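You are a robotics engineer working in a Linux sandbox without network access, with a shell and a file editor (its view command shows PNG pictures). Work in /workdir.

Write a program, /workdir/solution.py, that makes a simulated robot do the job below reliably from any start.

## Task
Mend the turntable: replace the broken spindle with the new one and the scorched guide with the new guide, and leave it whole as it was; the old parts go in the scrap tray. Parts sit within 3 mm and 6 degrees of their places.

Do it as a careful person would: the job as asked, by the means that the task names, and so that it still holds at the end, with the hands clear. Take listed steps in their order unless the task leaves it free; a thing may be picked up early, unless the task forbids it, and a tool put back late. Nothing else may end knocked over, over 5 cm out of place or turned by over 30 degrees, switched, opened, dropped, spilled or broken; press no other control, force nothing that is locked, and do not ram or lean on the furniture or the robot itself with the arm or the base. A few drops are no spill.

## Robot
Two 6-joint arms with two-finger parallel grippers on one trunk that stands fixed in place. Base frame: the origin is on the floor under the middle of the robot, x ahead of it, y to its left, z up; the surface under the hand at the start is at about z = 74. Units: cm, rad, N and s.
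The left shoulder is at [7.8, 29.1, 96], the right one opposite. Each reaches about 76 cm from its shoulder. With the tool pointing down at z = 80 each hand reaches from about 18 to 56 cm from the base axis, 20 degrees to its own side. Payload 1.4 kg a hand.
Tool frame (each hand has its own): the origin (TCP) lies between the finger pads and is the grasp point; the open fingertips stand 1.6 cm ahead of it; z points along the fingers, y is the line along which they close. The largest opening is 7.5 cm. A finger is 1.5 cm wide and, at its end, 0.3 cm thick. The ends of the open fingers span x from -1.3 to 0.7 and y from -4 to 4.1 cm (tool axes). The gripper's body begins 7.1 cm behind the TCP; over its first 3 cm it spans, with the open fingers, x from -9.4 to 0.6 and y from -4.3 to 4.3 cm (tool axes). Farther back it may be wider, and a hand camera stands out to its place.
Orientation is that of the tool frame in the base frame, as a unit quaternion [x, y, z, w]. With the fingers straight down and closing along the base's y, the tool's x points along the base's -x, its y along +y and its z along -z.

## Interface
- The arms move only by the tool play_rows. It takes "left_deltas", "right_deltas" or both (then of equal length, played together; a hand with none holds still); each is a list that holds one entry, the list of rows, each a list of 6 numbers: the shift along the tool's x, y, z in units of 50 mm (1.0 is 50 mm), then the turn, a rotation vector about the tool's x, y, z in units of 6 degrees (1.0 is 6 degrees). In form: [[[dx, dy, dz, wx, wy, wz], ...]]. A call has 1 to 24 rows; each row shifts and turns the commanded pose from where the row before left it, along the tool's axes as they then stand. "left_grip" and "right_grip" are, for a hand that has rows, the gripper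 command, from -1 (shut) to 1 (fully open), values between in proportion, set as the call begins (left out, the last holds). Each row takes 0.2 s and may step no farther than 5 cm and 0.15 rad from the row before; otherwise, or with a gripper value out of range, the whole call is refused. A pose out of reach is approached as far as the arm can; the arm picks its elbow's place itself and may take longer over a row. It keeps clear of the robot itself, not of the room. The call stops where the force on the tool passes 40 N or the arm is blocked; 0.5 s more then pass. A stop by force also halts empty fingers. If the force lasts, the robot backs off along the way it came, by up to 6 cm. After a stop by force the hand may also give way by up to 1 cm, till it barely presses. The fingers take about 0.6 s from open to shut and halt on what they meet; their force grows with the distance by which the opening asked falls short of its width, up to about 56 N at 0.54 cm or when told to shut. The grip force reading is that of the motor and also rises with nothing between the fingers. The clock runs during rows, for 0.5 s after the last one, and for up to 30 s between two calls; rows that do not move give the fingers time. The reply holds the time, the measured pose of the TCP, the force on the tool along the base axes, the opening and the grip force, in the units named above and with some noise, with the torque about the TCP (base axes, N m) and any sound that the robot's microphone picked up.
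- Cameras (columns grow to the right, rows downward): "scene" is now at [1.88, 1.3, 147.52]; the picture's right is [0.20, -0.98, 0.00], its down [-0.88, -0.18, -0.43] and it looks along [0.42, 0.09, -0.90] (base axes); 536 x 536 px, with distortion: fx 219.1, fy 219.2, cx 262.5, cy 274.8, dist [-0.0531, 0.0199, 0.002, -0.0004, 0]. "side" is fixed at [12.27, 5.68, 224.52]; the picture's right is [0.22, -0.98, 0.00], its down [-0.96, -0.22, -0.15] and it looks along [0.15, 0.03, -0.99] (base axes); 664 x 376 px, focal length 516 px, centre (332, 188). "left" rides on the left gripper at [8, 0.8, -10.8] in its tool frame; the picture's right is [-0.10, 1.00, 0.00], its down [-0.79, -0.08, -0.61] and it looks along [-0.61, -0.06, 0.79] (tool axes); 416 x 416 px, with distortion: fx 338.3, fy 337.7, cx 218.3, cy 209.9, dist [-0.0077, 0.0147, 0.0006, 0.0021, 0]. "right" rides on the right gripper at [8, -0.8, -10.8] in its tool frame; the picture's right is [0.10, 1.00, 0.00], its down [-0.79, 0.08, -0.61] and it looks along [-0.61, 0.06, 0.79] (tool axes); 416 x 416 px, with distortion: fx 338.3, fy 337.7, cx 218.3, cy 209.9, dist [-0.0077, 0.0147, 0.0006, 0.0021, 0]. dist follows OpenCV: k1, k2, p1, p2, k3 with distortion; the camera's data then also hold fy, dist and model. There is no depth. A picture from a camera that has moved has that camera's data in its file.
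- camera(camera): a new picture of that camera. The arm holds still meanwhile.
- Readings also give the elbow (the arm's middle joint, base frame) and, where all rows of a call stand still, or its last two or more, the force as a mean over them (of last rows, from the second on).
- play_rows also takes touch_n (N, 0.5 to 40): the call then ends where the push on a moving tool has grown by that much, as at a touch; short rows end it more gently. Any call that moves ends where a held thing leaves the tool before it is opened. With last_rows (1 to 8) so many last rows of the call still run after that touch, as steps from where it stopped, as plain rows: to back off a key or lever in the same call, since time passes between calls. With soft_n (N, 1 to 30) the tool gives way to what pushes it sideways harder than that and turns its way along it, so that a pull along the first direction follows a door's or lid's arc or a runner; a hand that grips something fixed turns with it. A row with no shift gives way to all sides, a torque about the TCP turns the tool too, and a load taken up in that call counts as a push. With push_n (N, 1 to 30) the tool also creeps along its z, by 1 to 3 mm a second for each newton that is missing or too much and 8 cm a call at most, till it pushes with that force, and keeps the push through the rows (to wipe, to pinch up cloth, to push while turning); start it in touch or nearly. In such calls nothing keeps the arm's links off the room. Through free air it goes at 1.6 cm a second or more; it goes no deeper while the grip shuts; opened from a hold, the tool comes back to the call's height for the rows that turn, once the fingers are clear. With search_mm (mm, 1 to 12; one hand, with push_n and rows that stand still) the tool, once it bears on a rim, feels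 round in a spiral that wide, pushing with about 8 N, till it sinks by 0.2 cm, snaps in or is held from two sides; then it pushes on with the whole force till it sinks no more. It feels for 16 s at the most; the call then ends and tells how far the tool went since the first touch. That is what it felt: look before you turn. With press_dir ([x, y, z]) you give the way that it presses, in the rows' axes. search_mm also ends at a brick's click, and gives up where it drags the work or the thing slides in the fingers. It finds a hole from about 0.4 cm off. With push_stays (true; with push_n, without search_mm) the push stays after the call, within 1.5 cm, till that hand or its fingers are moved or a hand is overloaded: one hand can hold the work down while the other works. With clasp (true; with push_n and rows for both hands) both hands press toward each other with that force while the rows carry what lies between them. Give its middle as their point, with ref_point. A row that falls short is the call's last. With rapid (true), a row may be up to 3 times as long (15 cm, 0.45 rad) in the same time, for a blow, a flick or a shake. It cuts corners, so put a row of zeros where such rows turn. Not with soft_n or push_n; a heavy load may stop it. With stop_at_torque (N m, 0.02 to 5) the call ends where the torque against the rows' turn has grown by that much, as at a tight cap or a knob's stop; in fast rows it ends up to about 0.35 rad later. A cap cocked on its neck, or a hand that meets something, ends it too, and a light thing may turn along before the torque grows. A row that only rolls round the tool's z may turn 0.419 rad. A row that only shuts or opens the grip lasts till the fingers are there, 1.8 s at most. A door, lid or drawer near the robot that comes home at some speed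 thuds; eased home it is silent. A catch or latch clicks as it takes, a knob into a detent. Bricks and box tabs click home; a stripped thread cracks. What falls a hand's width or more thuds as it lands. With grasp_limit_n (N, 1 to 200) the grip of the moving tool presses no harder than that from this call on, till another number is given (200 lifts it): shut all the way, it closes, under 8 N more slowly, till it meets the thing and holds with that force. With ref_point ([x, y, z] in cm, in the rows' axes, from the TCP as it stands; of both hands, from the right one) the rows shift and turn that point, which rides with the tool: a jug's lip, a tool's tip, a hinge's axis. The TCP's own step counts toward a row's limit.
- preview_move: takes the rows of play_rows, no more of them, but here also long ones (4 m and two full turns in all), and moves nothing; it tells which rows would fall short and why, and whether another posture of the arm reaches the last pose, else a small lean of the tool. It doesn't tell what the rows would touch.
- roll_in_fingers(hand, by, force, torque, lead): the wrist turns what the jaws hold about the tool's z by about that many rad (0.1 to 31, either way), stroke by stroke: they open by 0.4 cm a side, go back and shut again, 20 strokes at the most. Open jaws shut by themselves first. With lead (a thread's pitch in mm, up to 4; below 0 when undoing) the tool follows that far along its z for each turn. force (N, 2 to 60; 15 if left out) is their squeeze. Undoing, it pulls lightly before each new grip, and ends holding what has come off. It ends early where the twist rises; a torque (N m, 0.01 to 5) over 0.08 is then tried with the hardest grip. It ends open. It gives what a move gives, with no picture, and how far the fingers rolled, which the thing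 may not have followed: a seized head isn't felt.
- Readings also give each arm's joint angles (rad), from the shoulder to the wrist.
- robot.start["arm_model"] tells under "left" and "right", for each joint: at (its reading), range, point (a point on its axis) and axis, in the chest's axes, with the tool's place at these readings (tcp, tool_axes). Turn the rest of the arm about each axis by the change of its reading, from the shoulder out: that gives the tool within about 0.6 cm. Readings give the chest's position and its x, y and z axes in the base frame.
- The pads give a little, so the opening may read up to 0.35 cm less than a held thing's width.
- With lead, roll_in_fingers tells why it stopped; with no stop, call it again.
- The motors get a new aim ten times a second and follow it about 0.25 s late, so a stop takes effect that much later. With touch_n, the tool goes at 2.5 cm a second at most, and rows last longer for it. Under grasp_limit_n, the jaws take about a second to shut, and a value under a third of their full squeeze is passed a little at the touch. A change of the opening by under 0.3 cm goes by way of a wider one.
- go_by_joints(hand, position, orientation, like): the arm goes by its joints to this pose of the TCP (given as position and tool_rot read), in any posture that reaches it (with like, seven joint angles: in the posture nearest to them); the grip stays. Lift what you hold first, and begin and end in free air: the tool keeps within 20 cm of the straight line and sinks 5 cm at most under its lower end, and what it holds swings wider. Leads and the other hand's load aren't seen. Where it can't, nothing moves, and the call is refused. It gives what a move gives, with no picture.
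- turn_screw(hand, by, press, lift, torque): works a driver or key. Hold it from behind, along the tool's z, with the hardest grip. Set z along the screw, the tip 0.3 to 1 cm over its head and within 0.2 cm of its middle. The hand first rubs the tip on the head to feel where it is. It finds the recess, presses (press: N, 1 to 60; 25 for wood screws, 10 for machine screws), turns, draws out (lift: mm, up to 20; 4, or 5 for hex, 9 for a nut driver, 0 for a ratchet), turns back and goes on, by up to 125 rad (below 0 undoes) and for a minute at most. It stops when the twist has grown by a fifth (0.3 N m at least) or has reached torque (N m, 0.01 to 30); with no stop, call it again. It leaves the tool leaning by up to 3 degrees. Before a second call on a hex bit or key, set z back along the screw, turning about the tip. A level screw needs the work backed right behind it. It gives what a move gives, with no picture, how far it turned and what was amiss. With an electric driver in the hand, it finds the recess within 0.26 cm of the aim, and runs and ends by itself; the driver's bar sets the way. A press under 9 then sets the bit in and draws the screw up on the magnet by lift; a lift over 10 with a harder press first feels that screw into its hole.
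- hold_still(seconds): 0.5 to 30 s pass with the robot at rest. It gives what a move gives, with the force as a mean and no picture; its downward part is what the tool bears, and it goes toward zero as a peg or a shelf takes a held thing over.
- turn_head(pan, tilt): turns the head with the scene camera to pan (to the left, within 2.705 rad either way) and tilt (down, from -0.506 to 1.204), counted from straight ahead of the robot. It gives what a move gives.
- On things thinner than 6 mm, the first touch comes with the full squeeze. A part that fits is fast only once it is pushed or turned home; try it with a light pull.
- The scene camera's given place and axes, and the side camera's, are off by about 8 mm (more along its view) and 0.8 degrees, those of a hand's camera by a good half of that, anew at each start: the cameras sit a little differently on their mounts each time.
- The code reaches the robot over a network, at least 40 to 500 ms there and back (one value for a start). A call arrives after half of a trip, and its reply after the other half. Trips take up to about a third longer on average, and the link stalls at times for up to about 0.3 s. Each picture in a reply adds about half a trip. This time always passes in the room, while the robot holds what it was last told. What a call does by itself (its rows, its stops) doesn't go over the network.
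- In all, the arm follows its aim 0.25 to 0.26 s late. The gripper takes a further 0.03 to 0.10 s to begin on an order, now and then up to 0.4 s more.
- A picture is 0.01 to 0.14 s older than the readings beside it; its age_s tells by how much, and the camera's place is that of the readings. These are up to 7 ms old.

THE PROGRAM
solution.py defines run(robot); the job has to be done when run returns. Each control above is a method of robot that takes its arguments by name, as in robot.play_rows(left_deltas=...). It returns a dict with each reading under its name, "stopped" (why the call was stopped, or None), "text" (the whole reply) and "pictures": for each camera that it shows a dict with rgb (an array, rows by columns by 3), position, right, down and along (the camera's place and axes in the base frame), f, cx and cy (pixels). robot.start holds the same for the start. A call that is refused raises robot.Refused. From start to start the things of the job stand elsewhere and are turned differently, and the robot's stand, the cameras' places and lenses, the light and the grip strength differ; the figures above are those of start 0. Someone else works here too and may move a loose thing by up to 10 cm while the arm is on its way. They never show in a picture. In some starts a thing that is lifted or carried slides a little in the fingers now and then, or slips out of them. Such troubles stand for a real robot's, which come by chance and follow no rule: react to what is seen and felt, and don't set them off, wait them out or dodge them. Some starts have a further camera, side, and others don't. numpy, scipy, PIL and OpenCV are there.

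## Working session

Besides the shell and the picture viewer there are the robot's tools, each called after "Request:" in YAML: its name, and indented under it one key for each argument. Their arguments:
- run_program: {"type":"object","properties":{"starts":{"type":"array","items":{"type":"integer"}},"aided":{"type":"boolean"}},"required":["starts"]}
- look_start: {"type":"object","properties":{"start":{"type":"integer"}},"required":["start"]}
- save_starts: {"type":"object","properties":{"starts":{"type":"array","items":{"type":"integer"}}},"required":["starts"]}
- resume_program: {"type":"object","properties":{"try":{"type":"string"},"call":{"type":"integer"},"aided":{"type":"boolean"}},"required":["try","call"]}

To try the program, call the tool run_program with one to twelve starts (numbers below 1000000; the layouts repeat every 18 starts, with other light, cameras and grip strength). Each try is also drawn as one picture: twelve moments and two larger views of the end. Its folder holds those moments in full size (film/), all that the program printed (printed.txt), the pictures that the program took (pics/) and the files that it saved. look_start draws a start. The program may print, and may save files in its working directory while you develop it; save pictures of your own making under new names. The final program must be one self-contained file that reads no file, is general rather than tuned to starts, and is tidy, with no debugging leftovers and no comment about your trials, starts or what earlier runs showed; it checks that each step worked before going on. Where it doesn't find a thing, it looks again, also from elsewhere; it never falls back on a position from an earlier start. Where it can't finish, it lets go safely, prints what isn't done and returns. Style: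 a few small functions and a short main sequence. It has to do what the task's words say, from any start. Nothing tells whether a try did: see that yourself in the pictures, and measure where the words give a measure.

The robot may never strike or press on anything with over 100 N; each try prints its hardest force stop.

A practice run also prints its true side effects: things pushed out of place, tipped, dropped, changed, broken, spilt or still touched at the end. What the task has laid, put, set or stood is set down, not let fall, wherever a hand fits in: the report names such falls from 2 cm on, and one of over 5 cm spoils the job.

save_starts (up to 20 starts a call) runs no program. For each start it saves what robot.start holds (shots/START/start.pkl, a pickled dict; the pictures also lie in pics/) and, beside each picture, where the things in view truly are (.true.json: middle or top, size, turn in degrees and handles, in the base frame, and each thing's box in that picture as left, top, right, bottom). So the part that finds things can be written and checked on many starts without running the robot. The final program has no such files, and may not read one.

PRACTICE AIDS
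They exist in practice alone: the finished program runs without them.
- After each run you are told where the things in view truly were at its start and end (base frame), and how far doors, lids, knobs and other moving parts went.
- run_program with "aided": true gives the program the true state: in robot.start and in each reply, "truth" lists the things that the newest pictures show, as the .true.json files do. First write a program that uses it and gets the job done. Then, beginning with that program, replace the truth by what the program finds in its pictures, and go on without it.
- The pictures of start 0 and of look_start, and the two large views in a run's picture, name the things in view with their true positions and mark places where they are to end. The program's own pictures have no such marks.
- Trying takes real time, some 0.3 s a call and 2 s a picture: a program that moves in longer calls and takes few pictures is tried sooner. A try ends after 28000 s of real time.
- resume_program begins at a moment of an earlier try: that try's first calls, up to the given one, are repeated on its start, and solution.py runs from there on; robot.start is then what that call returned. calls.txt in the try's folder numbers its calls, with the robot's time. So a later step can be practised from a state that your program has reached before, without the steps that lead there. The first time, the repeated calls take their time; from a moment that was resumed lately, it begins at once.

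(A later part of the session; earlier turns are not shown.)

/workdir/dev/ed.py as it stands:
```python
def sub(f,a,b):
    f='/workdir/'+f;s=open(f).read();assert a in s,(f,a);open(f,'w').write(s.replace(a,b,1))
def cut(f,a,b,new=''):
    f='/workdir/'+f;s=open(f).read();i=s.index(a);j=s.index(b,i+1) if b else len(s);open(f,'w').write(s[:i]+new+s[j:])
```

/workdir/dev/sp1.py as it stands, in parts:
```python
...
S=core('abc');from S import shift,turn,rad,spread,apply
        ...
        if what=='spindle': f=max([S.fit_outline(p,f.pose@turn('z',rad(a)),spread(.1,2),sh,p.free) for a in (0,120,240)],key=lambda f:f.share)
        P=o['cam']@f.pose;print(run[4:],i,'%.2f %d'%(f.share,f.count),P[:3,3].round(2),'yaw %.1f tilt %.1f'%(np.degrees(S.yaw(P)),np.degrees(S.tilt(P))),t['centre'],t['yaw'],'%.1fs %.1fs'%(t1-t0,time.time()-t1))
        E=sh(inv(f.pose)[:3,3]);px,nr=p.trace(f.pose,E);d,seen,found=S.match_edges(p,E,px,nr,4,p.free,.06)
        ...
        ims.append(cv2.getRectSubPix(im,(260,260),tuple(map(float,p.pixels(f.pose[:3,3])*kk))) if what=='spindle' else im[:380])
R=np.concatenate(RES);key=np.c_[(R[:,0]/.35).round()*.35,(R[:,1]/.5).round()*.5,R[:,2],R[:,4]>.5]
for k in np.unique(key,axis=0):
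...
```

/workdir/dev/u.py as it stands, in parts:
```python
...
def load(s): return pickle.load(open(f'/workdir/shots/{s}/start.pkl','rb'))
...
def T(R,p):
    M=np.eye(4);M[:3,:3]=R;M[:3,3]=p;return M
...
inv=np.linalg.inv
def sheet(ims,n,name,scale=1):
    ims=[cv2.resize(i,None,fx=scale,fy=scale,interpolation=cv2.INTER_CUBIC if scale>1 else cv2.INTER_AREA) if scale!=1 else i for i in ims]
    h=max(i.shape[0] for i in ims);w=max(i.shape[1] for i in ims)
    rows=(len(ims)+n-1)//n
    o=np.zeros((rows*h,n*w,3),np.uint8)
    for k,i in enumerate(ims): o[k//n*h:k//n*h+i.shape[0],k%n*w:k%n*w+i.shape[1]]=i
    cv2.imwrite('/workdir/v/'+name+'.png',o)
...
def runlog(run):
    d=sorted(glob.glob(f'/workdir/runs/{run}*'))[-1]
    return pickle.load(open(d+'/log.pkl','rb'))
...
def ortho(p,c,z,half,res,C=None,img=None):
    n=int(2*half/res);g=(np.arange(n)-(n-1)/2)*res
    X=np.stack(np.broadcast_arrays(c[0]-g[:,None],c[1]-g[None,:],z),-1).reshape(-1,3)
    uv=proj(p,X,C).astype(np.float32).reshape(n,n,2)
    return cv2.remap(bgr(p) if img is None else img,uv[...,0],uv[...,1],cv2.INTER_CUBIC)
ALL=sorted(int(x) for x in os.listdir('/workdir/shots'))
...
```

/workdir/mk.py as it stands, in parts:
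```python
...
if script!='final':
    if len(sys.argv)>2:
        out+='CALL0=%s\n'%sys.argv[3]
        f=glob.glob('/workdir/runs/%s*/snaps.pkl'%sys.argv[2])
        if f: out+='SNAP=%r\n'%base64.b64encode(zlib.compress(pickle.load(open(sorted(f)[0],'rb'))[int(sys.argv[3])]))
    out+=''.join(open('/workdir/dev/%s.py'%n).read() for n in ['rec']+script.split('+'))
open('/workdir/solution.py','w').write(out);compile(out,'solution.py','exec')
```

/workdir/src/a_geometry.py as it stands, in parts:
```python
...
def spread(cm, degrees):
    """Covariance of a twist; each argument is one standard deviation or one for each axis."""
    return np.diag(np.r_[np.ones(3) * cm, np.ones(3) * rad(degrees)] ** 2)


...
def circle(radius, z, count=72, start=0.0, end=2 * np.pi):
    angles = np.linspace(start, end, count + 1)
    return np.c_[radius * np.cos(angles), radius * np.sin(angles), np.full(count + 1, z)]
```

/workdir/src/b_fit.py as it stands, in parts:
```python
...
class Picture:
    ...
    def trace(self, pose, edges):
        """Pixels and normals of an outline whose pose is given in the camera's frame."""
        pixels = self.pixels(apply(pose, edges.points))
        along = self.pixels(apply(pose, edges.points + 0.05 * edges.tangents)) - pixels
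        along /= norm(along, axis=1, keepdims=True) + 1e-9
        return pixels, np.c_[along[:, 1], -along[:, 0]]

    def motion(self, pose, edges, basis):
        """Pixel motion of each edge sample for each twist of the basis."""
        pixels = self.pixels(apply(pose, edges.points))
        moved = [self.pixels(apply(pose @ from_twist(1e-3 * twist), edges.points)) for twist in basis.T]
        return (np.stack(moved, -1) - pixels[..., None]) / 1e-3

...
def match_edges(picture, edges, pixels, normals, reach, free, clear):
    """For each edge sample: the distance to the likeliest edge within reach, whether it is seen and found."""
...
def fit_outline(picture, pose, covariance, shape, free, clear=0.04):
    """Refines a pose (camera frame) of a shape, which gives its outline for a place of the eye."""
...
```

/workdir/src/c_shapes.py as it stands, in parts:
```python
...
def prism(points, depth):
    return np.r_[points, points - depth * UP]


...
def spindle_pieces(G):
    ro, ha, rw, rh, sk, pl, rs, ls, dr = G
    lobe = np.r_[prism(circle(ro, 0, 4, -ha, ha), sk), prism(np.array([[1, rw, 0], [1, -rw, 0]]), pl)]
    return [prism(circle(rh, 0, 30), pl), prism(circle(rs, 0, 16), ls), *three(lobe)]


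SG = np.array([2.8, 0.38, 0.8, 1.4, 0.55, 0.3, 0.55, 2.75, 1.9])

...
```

View /workdir/v/a.png

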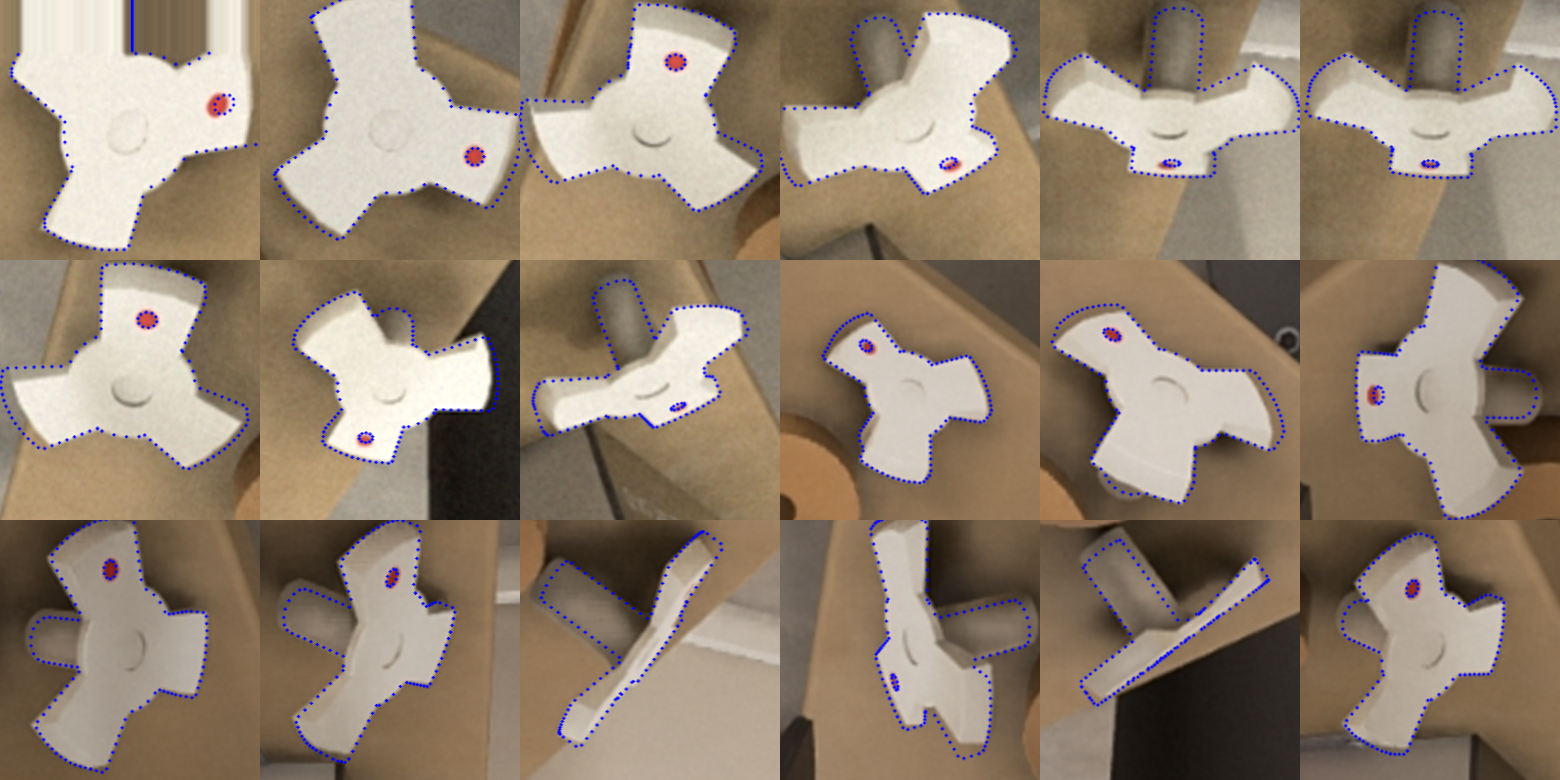

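```bash
cd /workdir/dev; python - <<'E'
from ed import *
sub('src/c_shapes.py','''    ro, ha, rw, rh, sk, pl, rs, ls, dr = G
    lobe = np.r_[prism(circle(ro, 0, 4, -ha, ha), sk), prism(np.array([[1, rw, 0], [1, -rw, 0]]), pl)]''','''    ro, ha, rw, rh, sk, pl, rs, ls, dr, rb, hb = G
    lobe = np.r_[circle(ro, 0, 4, -ha, ha), circle(rb, -sk, 4, -hb, hb), prism(np.array([[1, rw, 0], [1, -rw, 0]]), pl)]''')
sub('src/c_shapes.py','[2.8, 0.38, 0.8, 1.4, 0.55, 0.3, 0.55, 2.75, 1.9]','[2.6, 0.4, 0.82, 1.45, 0.55, 0.25, 0.67, 2.75, 1.95, 2.9, 0.38]')
sub('dev/sp1.py',"        kk=2.5","        if f.share>.55: VV.append((run,p,o['cam'],f.pose))\n        kk=2.5")
sub('dev/sp1.py',"ims=[];","ims=[];VV=[];")
cut('dev/sp1.py',"R=np.conc","sheet(")
sub('dev/sp1.py',";print(run[4:]","\n        if len(sys.argv)<3: print(run[4:]")
open('/workdir/dev/sp1.py','a').write('''
if len(sys.argv)>2:
    from scipy.optimize import least_squares
    G=(S.SG if what=='spindle' else S.GG);G0=G.copy();nG=len(G)
    for it in range(4):
        H=np.zeros((nG+6,nG+6));b=np.zeros(nG+6);H[:nG,:nG]=np.eye(nG)/.2**2;b[:nG]=(G0-G)/.2**2;shs=[]
        for m,(run,p,cam,pose) in enumerate(VV):
            f=S.fit_outline(p,pose,spread(.3,3),sh,p.free);pose=f.pose;VV[m]=(run,p,cam,pose);eye=inv(pose)[:3,3];shs.append(f.share)
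            E=sh(eye);px,nr=p.trace(pose,E);d,seen,found=S.match_edges(p,E,px,nr,4,p.free,.05);Q=(px+d[:,None]*nr)[found];N=nr[found]
            def res(G):
                E2=sh(eye,G=G);a,n=p.trace(pose,E2);j=(S.cdist(px[found],a)+5*S.cdist(N,n)).argmin(1);return ((a[j]-Q)*n[j]).sum(1)
            r0=res(G);J=np.array([(res(G+.02*e)-res(G-.02*e))/.04 for e in np.eye(nG)]).T.clip(-60,60)
            Jp=np.einsum('ni,nik->nk',nr,p.motion(pose,E,np.eye(6)*.1))[found]*10;w=1/(1+r0**2)
            A=np.c_[J,np.zeros((len(J),6)),Jp];Hh=(A.T*w)@A;bb=-(A.T*w)@r0
            W=cam@pose;A=np.zeros((3,nG+12));k=nG+3*(run[-1]=='0');A[:,k:k+3]=-np.eye(3);A[:,-6:-3]=W[:3,:3];Hh+=A.T@A/.15**2;bb-=A.T@W[:3,3]/.15**2
            K=Hh[:-6,-6:]@inv(Hh[-6:,-6:]+np.eye(6));H+=Hh[:-6,:-6]-K@Hh[-6:,:-6];b+=bb[:-6]-K@bb[-6:]
        x=np.linalg.solve(H,b);G+=x[:nG];print(G,x[nG:],'%.2f'%np.mean(shs))
''')
E
python sp1.py spindle fit; python sp1.py guide fit; python sp1.py guide
```

```text
[2.464 0.394 0.798 1.365 0.537 0.229 0.643 2.622 1.829 2.684 0.384] [ 24.359 -23.545  76.763  29.601 -14.281  76.235] 0.90
[2.441 0.392 0.796 1.35  0.536 0.218 0.635 2.553 1.804 2.641 0.385] [ 24.29  -23.447  76.801  29.579 -14.325  76.331] 0.90
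[2.443 0.391 0.797 1.349 0.534 0.217 0.635 2.547 1.802 2.636 0.386] [ 24.279 -23.444  76.822  29.569 -14.343  76.351] 0.91
[2.446 0.392 0.797 1.349 0.535 0.216 0.635 2.557 1.803 2.635 0.386] [ 24.278 -23.447  76.831  29.567 -14.353  76.366] 0.91
[7.175 7.516 0.435 0.835 0.681 8.271 0.631] [43.983 31.668 74.708 45.843 42.133 74.695] 0.79
[7.192 7.558 0.461 0.838 0.679 8.262 0.613] [44.039 31.679 74.577 45.882 42.154 74.551] 0.87
[7.199 7.573 0.459 0.831 0.667 8.247 0.491] [44.055 31.681 74.546 45.897 42.161 74.516] 0.89
[7.201 7.579 0.442 0.825 0.657 8.245 0.488] [44.061 31.682 74.546 45.899 42.165 74.519] 0.89
start6 12 0.94 146 [44.11 31.59 74.72] yaw 40.6 tilt 0.5 [44.3, 31.7, 74.7] -80.0 0.2s 0.3s
start6 14 0.75 128 [43.88 31.7  74.78] yaw 40.6 tilt 1.4 [44.3, 31.7, 74.7] -80.0 0.2s 0.2s
start6 16 0.80 109 [44.06 31.79 74.79] yaw 10.3 tilt 0.6 [44.3, 31.7, 74.7] -80.0 0.2s 0.2s
start6 18 0.77 110 [43.91 31.63 74.69] yaw 96.4 tilt 0.9 [44.3, 31.7, 74.7] -80.0 0.2s 0.2s
start6 20 0.77 120 [43.91 31.68 74.69] yaw 41.4 tilt 0.4 [44.3, 31.7, 74.7] -80.0 0.2s 0.2s
start6 22 0.80 98 [43.98 31.57 74.77] yaw 16.8 tilt 1.9 [44.3, 31.7, 74.7] -80.0 0.2s 0.2s
start10 12 0.86 148 [46.11 41.94 74.84] yaw 54.5 tilt 1.1 [46.1, 42.0, 74.7] -66.0 0.2s 0.2s
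start10 14 0.79 88 [45.67 42.25 74.65] yaw 54.3 tilt 1.8 [46.1, 42.0, 74.7] -66.0 0.2s 0.2s
start10 16 0.75 118 [45.9  42.36 74.73] yaw 53.6 tilt 0.9 [46.1, 42.0, 74.7] -66.0 0.2s 0.2s
start10 18 0.73 108 [45.77 42.02 74.6 ] yaw 111.8 tilt 1.2 [46.1, 42.0, 74.7] -66.0 0.2s 0.2s
start10 20 0.79 117 [45.65 42.11 74.8 ] yaw 60.4 tilt 0.5 [46.1, 42.0, 74.7] -66.0 0.2s 0.2s
start10 22 0.82 102 [45.9  42.07 74.76] yaw 28.4 tilt 2.3 [46.1, 42.0, 74.7] -66.0 0.2s 0.2s
```

View /workdir/v/a.png

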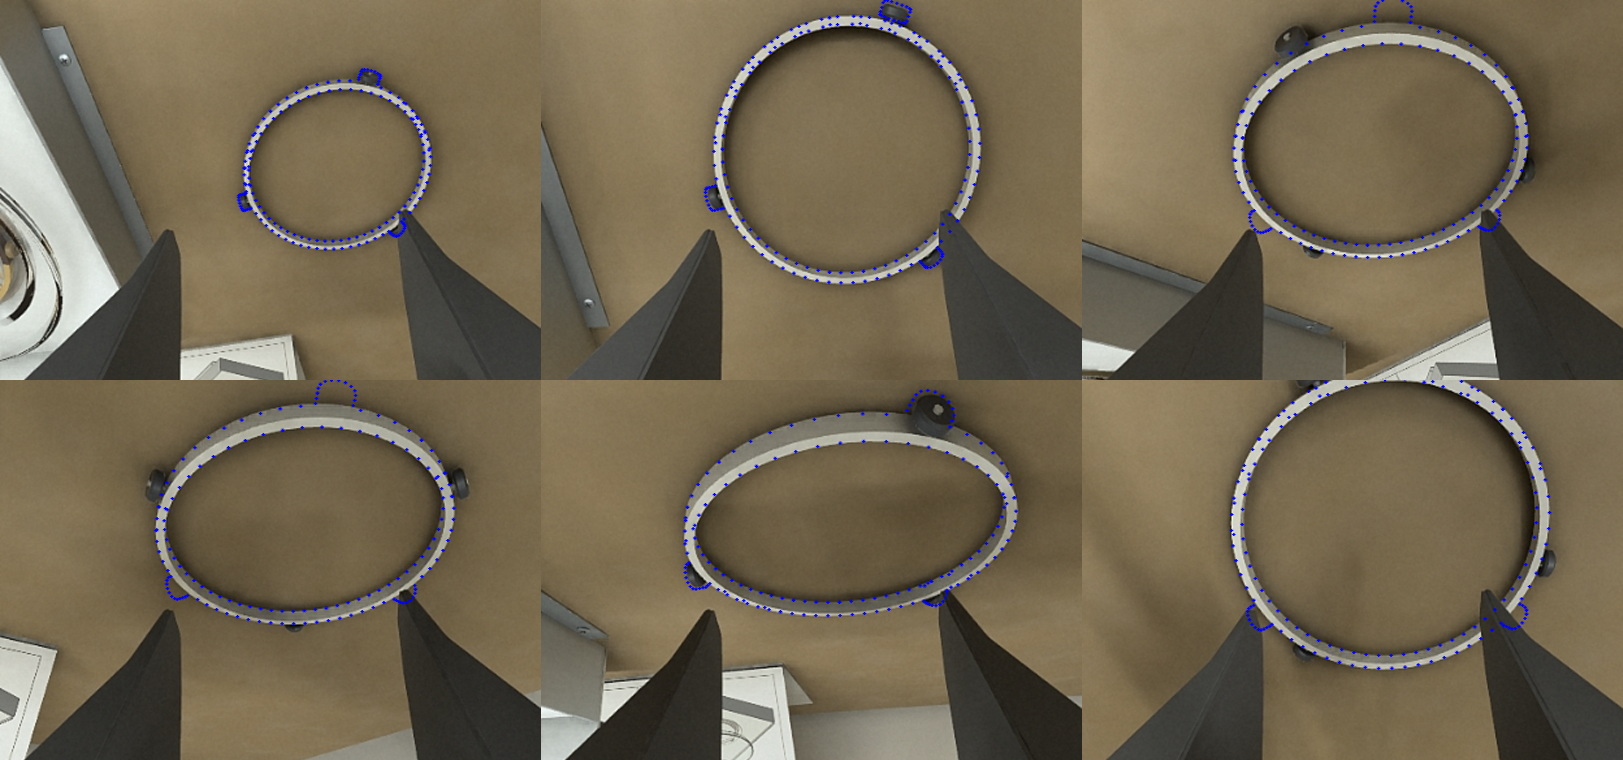

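```bash
cd /workdir/dev; python - <<'E'
from u import *
ims=[]
for run in ('022_start6','022_start10'):
    L=runlog(run)
    for i in (1,4): 
        p=L[i][2]['pictures']['scene'];ims.append(ortho(p,(45,10),75,90,.3)[160:440])
sheet(ims,2,'a')
E
```

```text
(no output)
```

View /workdir/v/a.png

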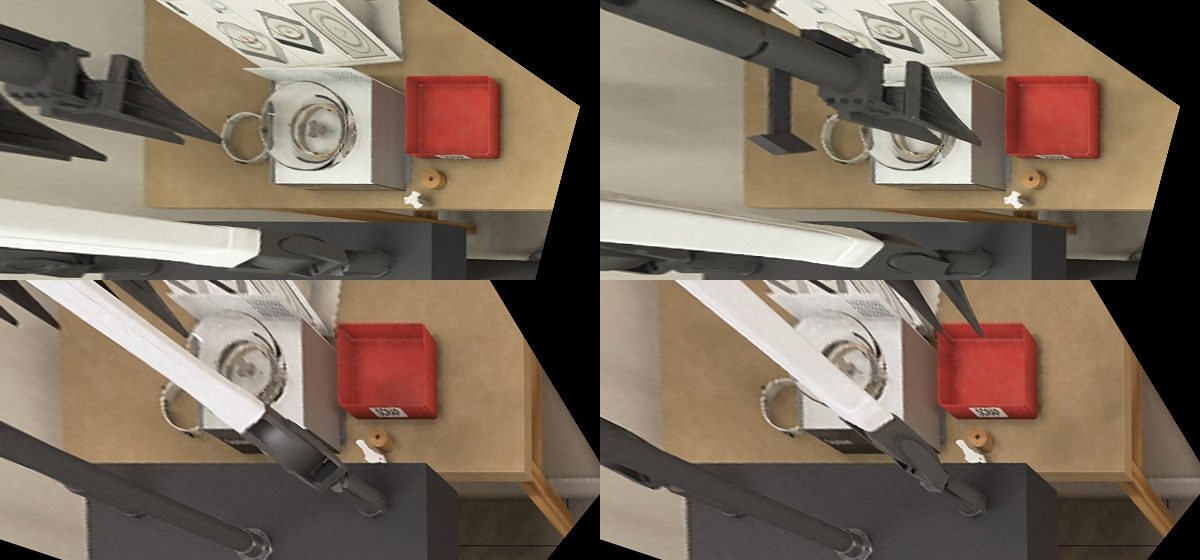

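```bash
cd /workdir/dev; python - <<'E'
from u import *
for s in ALL:
    d=load(s);print(s,np.round(d['pictures']['scene']['position']).astype(int),'S' if 'side' in d['pictures'] else '-',np.round(d['left_position']).astype(int),np.round(d['right_position']).astype(int),end=' | ')
E
```

```text
0 [  2   1 148] S [ 30  15 102] [ 26  -9 102] | 1 [ 18 -83 107] S [31 25 99] [27 -6 99] | 2 [  9 -83 130] S [ 25  10 102] [ 31 -13  99] | 3 [  4 -89 108] S [ 26   9 102] [ 31 -12  99] | 4 [  32 -102  121] S [27  5 99] [ 30 -25  99] | 5 [  -7 -164  145] S [27  4 99] [ 31 -24  99] | 6 [   6 -126  139] S [26  8 99] [ 29 -16  99] | 7 [   3 -106  143] S [32 24 99] [27 -6 99] | 8 [  5 -94 131] S [ 27   2 100] [ 28 -19 103] | 9 [  23 -101  122] S [ 27   4 100] [ 27 -19 103] | 10 [ -55 -122  145] S [29 17 99] [26 -7 99] | 11 [ 25 -87 119] S [31 13 99] [26 -7 99] | 12 [  6 -97 126] S [26  7 99] [ 33 -22  99] | 13 [ 13 -87 112] S [33 21 99] [26 -8 99] | 14 [  8 -83 131] S [30 15 99] [ 31 -12  99] | 15 [ -2 -82 118] S [27 45 99] [ 30 -15  99] | 16 [ 54 -77 127] S [31 25 99] [26 -8 99] | 17 [ 21 -82 113] S [29 17 99] [ 27  -5 102] | 18 [-32 -99 139] S [ 28  18 103] [26 -6 99] | 19 [ 68 -77 110] S [32 24 99] [27 -4 99] | 20 [  54 -119  147] S [26 46 99] [ 30 -14 101] | 28 [ 41 -82 120] S [29 17 99] [26 -8 99] | 36 [  63 -115  134] S [33 22 99] [27 -5 99] | 37 [  31 -114  133] S [31 24 99] [27 -4 99] | 46 [ 55 -82 116] S [31 25 99] [26 -8 99] | 100 [  3 -74 120] S [29 16 99] [26 -6 99] | 101 [  -2 -113  135] S [29 18 99] [ 31 -13  99] | 102 [ -19 -160  158] S [27  4 99] [ 33 -22  99] | 1000 [ 76 -71 130] S [29 17 99] [ 27  -8 103] | 1001 [  9 -82 122] S [29 16 99] [26 -8 99] | 5003 [ 14 -80 115] S [32 24 99] [26 -6 99] | 77777 [ 34 -81 122] S [32 23 99] [27 -3 99] | 
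```

```bash
cd /workdir; cat dev/x3.py dev/x4.py | cut -c1-220; grep -v "^ *pic" runs/007*/printed.txt | cut -c1-200 | head -24
```

```text
def main(r):
    c=np.array([t['centre'] for t in r.start['truth'] if t['name']=='glass platter'][0])
    L,Rr=Arm(r,'left'),Arm(r,'right')
    Rr.go(T(rv('z',55)@rv('y',-20)@DOWN,(30,-6,90)))
    R=rv('x',-27)@DOWN
    tip=np.array([c[0],c[1]+11.3,81.0])
    P=lambda d,up=0:T(R,tip-R[:,2]*(1.6+d)+[0,0,up])
    L.go(P(5),grip=0);L.pic()
    L.go(P(2),grip=-.3);L.pic();Rr.pic()
    L.go(P(-1.5),step=.3,touch_n=5);L.pic();tr(Rr.pic(),'glass platter')
    L.go(L.C,grip=-1,wait=4);L.pic();tr(Rr.pic(),'glass platter')
    for i in range(5):
        L.go(T(np.eye(3),[0,0,1.5])@L.C,step=.5,wait=2);L.pic();tr(Rr.pic(),'glass platter')
    print(L.o['text'])
def main(r):
    L,Rr=Arm(r,'left'),Arm(r,'right')
    L.go(T(np.eye(3),[0,0,12])@L.C);Rr.go(T(np.eye(3),[0,0,5])@Rr.C)
    R=rv('z',60)@rv('y',-15)@DOWN
    g=np.array([38,8,79.6])+.6*R[:,1]
    P=lambda up:T(R,g-1.5*R[:,2]+[0,0,up])
    jgo(Rr,P(8));Rr.go(P(8),grip=.6);
    L.go(T(rv('z',-30)@DOWN,[30,26,91]));L.go(T(rv('z',-50)@rv('y',-25)@DOWN,[29,19,86]));L.pic()
    L.go(T(rv('z',-45)@rv('y',-25)@DOWN,[30,16.5,83.5]))
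    Rr.go(P(2),step=1);Rr.pic();L.pic()
    for i in range(2):
        e=P(0)[:3,3]-toolT(Rr.o,'right')[:3,3];Rr.go(T(np.eye(3),e)@Rr.C,step=.5,wait=1)
    Rr.pic();L.pic()
    Rr.go(Rr.C,grip=-1,wait=4,grasp_limit_n=25);tr(Rr.pic(),'broken spindle');L.pic()
    for i in range(4):
        Rr.go(T(np.eye(3),[0,0,1])@Rr.C,step=.3);tr(L.pic(),'broken spindle')
    Rr.pic()
    Rr.go(T(rv('z',0)@DOWN,[42,-24,88]))
    for az,pit,z in [(-35,0,82),(-35,20,82),(-35,35,84),(-35,-25,82)]:
        R=rv('z',az)@rv('y',pit)@DOWN;d=R@np.array([-0.45,0,.89])
        L.go(T(R,np.r_[38,8,79]+d*(z-79)/d[2]+R[:,0]*-1.5),wait=1);L.pic()
dict_keys(['stopped', 'text', 't', 'left_position', 'left_tool_rot', 'left_contact_force', 'left_ft_torque', 'left_grip_width', 'left_gripper_force', 'left_joint angles', 'left_elbow', 'right_position
26.1 left cmd [37.3  19.89 87.6 ] err [-0.1   0.86 -0.72] [ 3.87 -0.09 -0.8 ] [-1.2, -1.0, -7.4] [0.62, 0.04, 0.05] 0.86 55.8 None 
     glass platter [37.5, 9.2, 82.9] yaw -85.0 tilt 15 [78.3, 87.4]
27.8 left cmd [37.3  19.89 88.6 ] err [-0.05  1.23 -1.05] [ 5.39  0.07 -0.92] [1.1, -0.6, -7.3] [0.76, 0.03, 0.01] 0.86 56.6 None 
     glass platter [37.5, 9.5, 84.0] yaw -86.0 tilt 13 [79.9, 88.1]
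29.5 left cmd [37.3  19.89 89.6 ] err [-0.05  1.37 -1.22] [ 5.72 -0.03 -1.06] [-1.1, -0.7, -7.9] [0.74, 0.0, 0.01] 0.86 56.0 None 
     glass platter [37.5, 9.4, 85.5] yaw -86.0 tilt 10 [82.2, 88.8]
31.3 left cmd [37.3  19.89 90.6 ] err [-0.06  1.31 -1.41] [ 6.02 -0.25 -1.15] [0.0, -1.7, -7.9] [0.77, 0.01, -0.01] 0.86 56.3 None 
     glass platter [37.4, 9.3, 87.0] yaw -86.0 tilt 6 [84.5, 89.6]
33.0 left cmd [37.3  19.89 91.6 ] err [ 0.16  1.32 -1.18] [ 6.13 -1.22 -1.53] [-2.6, -1.5, -7.2] [0.8, 0.02, 0.01] 0.86 55.9 None 
     glass platter [37.5, 9.2, 89.0] yaw -87.0 tilt 2 [87.1, 90.9]
34.8 left cmd [37.3  19.89 92.6 ] err [-0.04  1.36 -1.35] [ 6.46 -1.5  -1.68] [-1.8, -0.4, -7.3] [0.77, 0.03, -0.01] 0.9 56.2 None 
     glass platter [37.2, 9.2, 90.6] yaw -87.0 tilt 2 [88.9, 92.4]
36.5 left cmd [37.3  19.89 93.6 ] err [-0.06  1.26 -1.17] [ 6.74 -2.25 -1.96] [-3.9, -0.9, -5.8] [0.79, 0.02, 0.0] 0.9 56.3 None 
     glass platter [37.1, 9.1, 92.5] yaw -88.0 tilt 5 [89.8, 95.2]
[-3.29, -1.29, -6.59] [0.78, -0.02, 0.01]
     glass platter [37.1, 9.1, 92.7] yaw -88.0 tilt 6 [90.0, 95.4]
```

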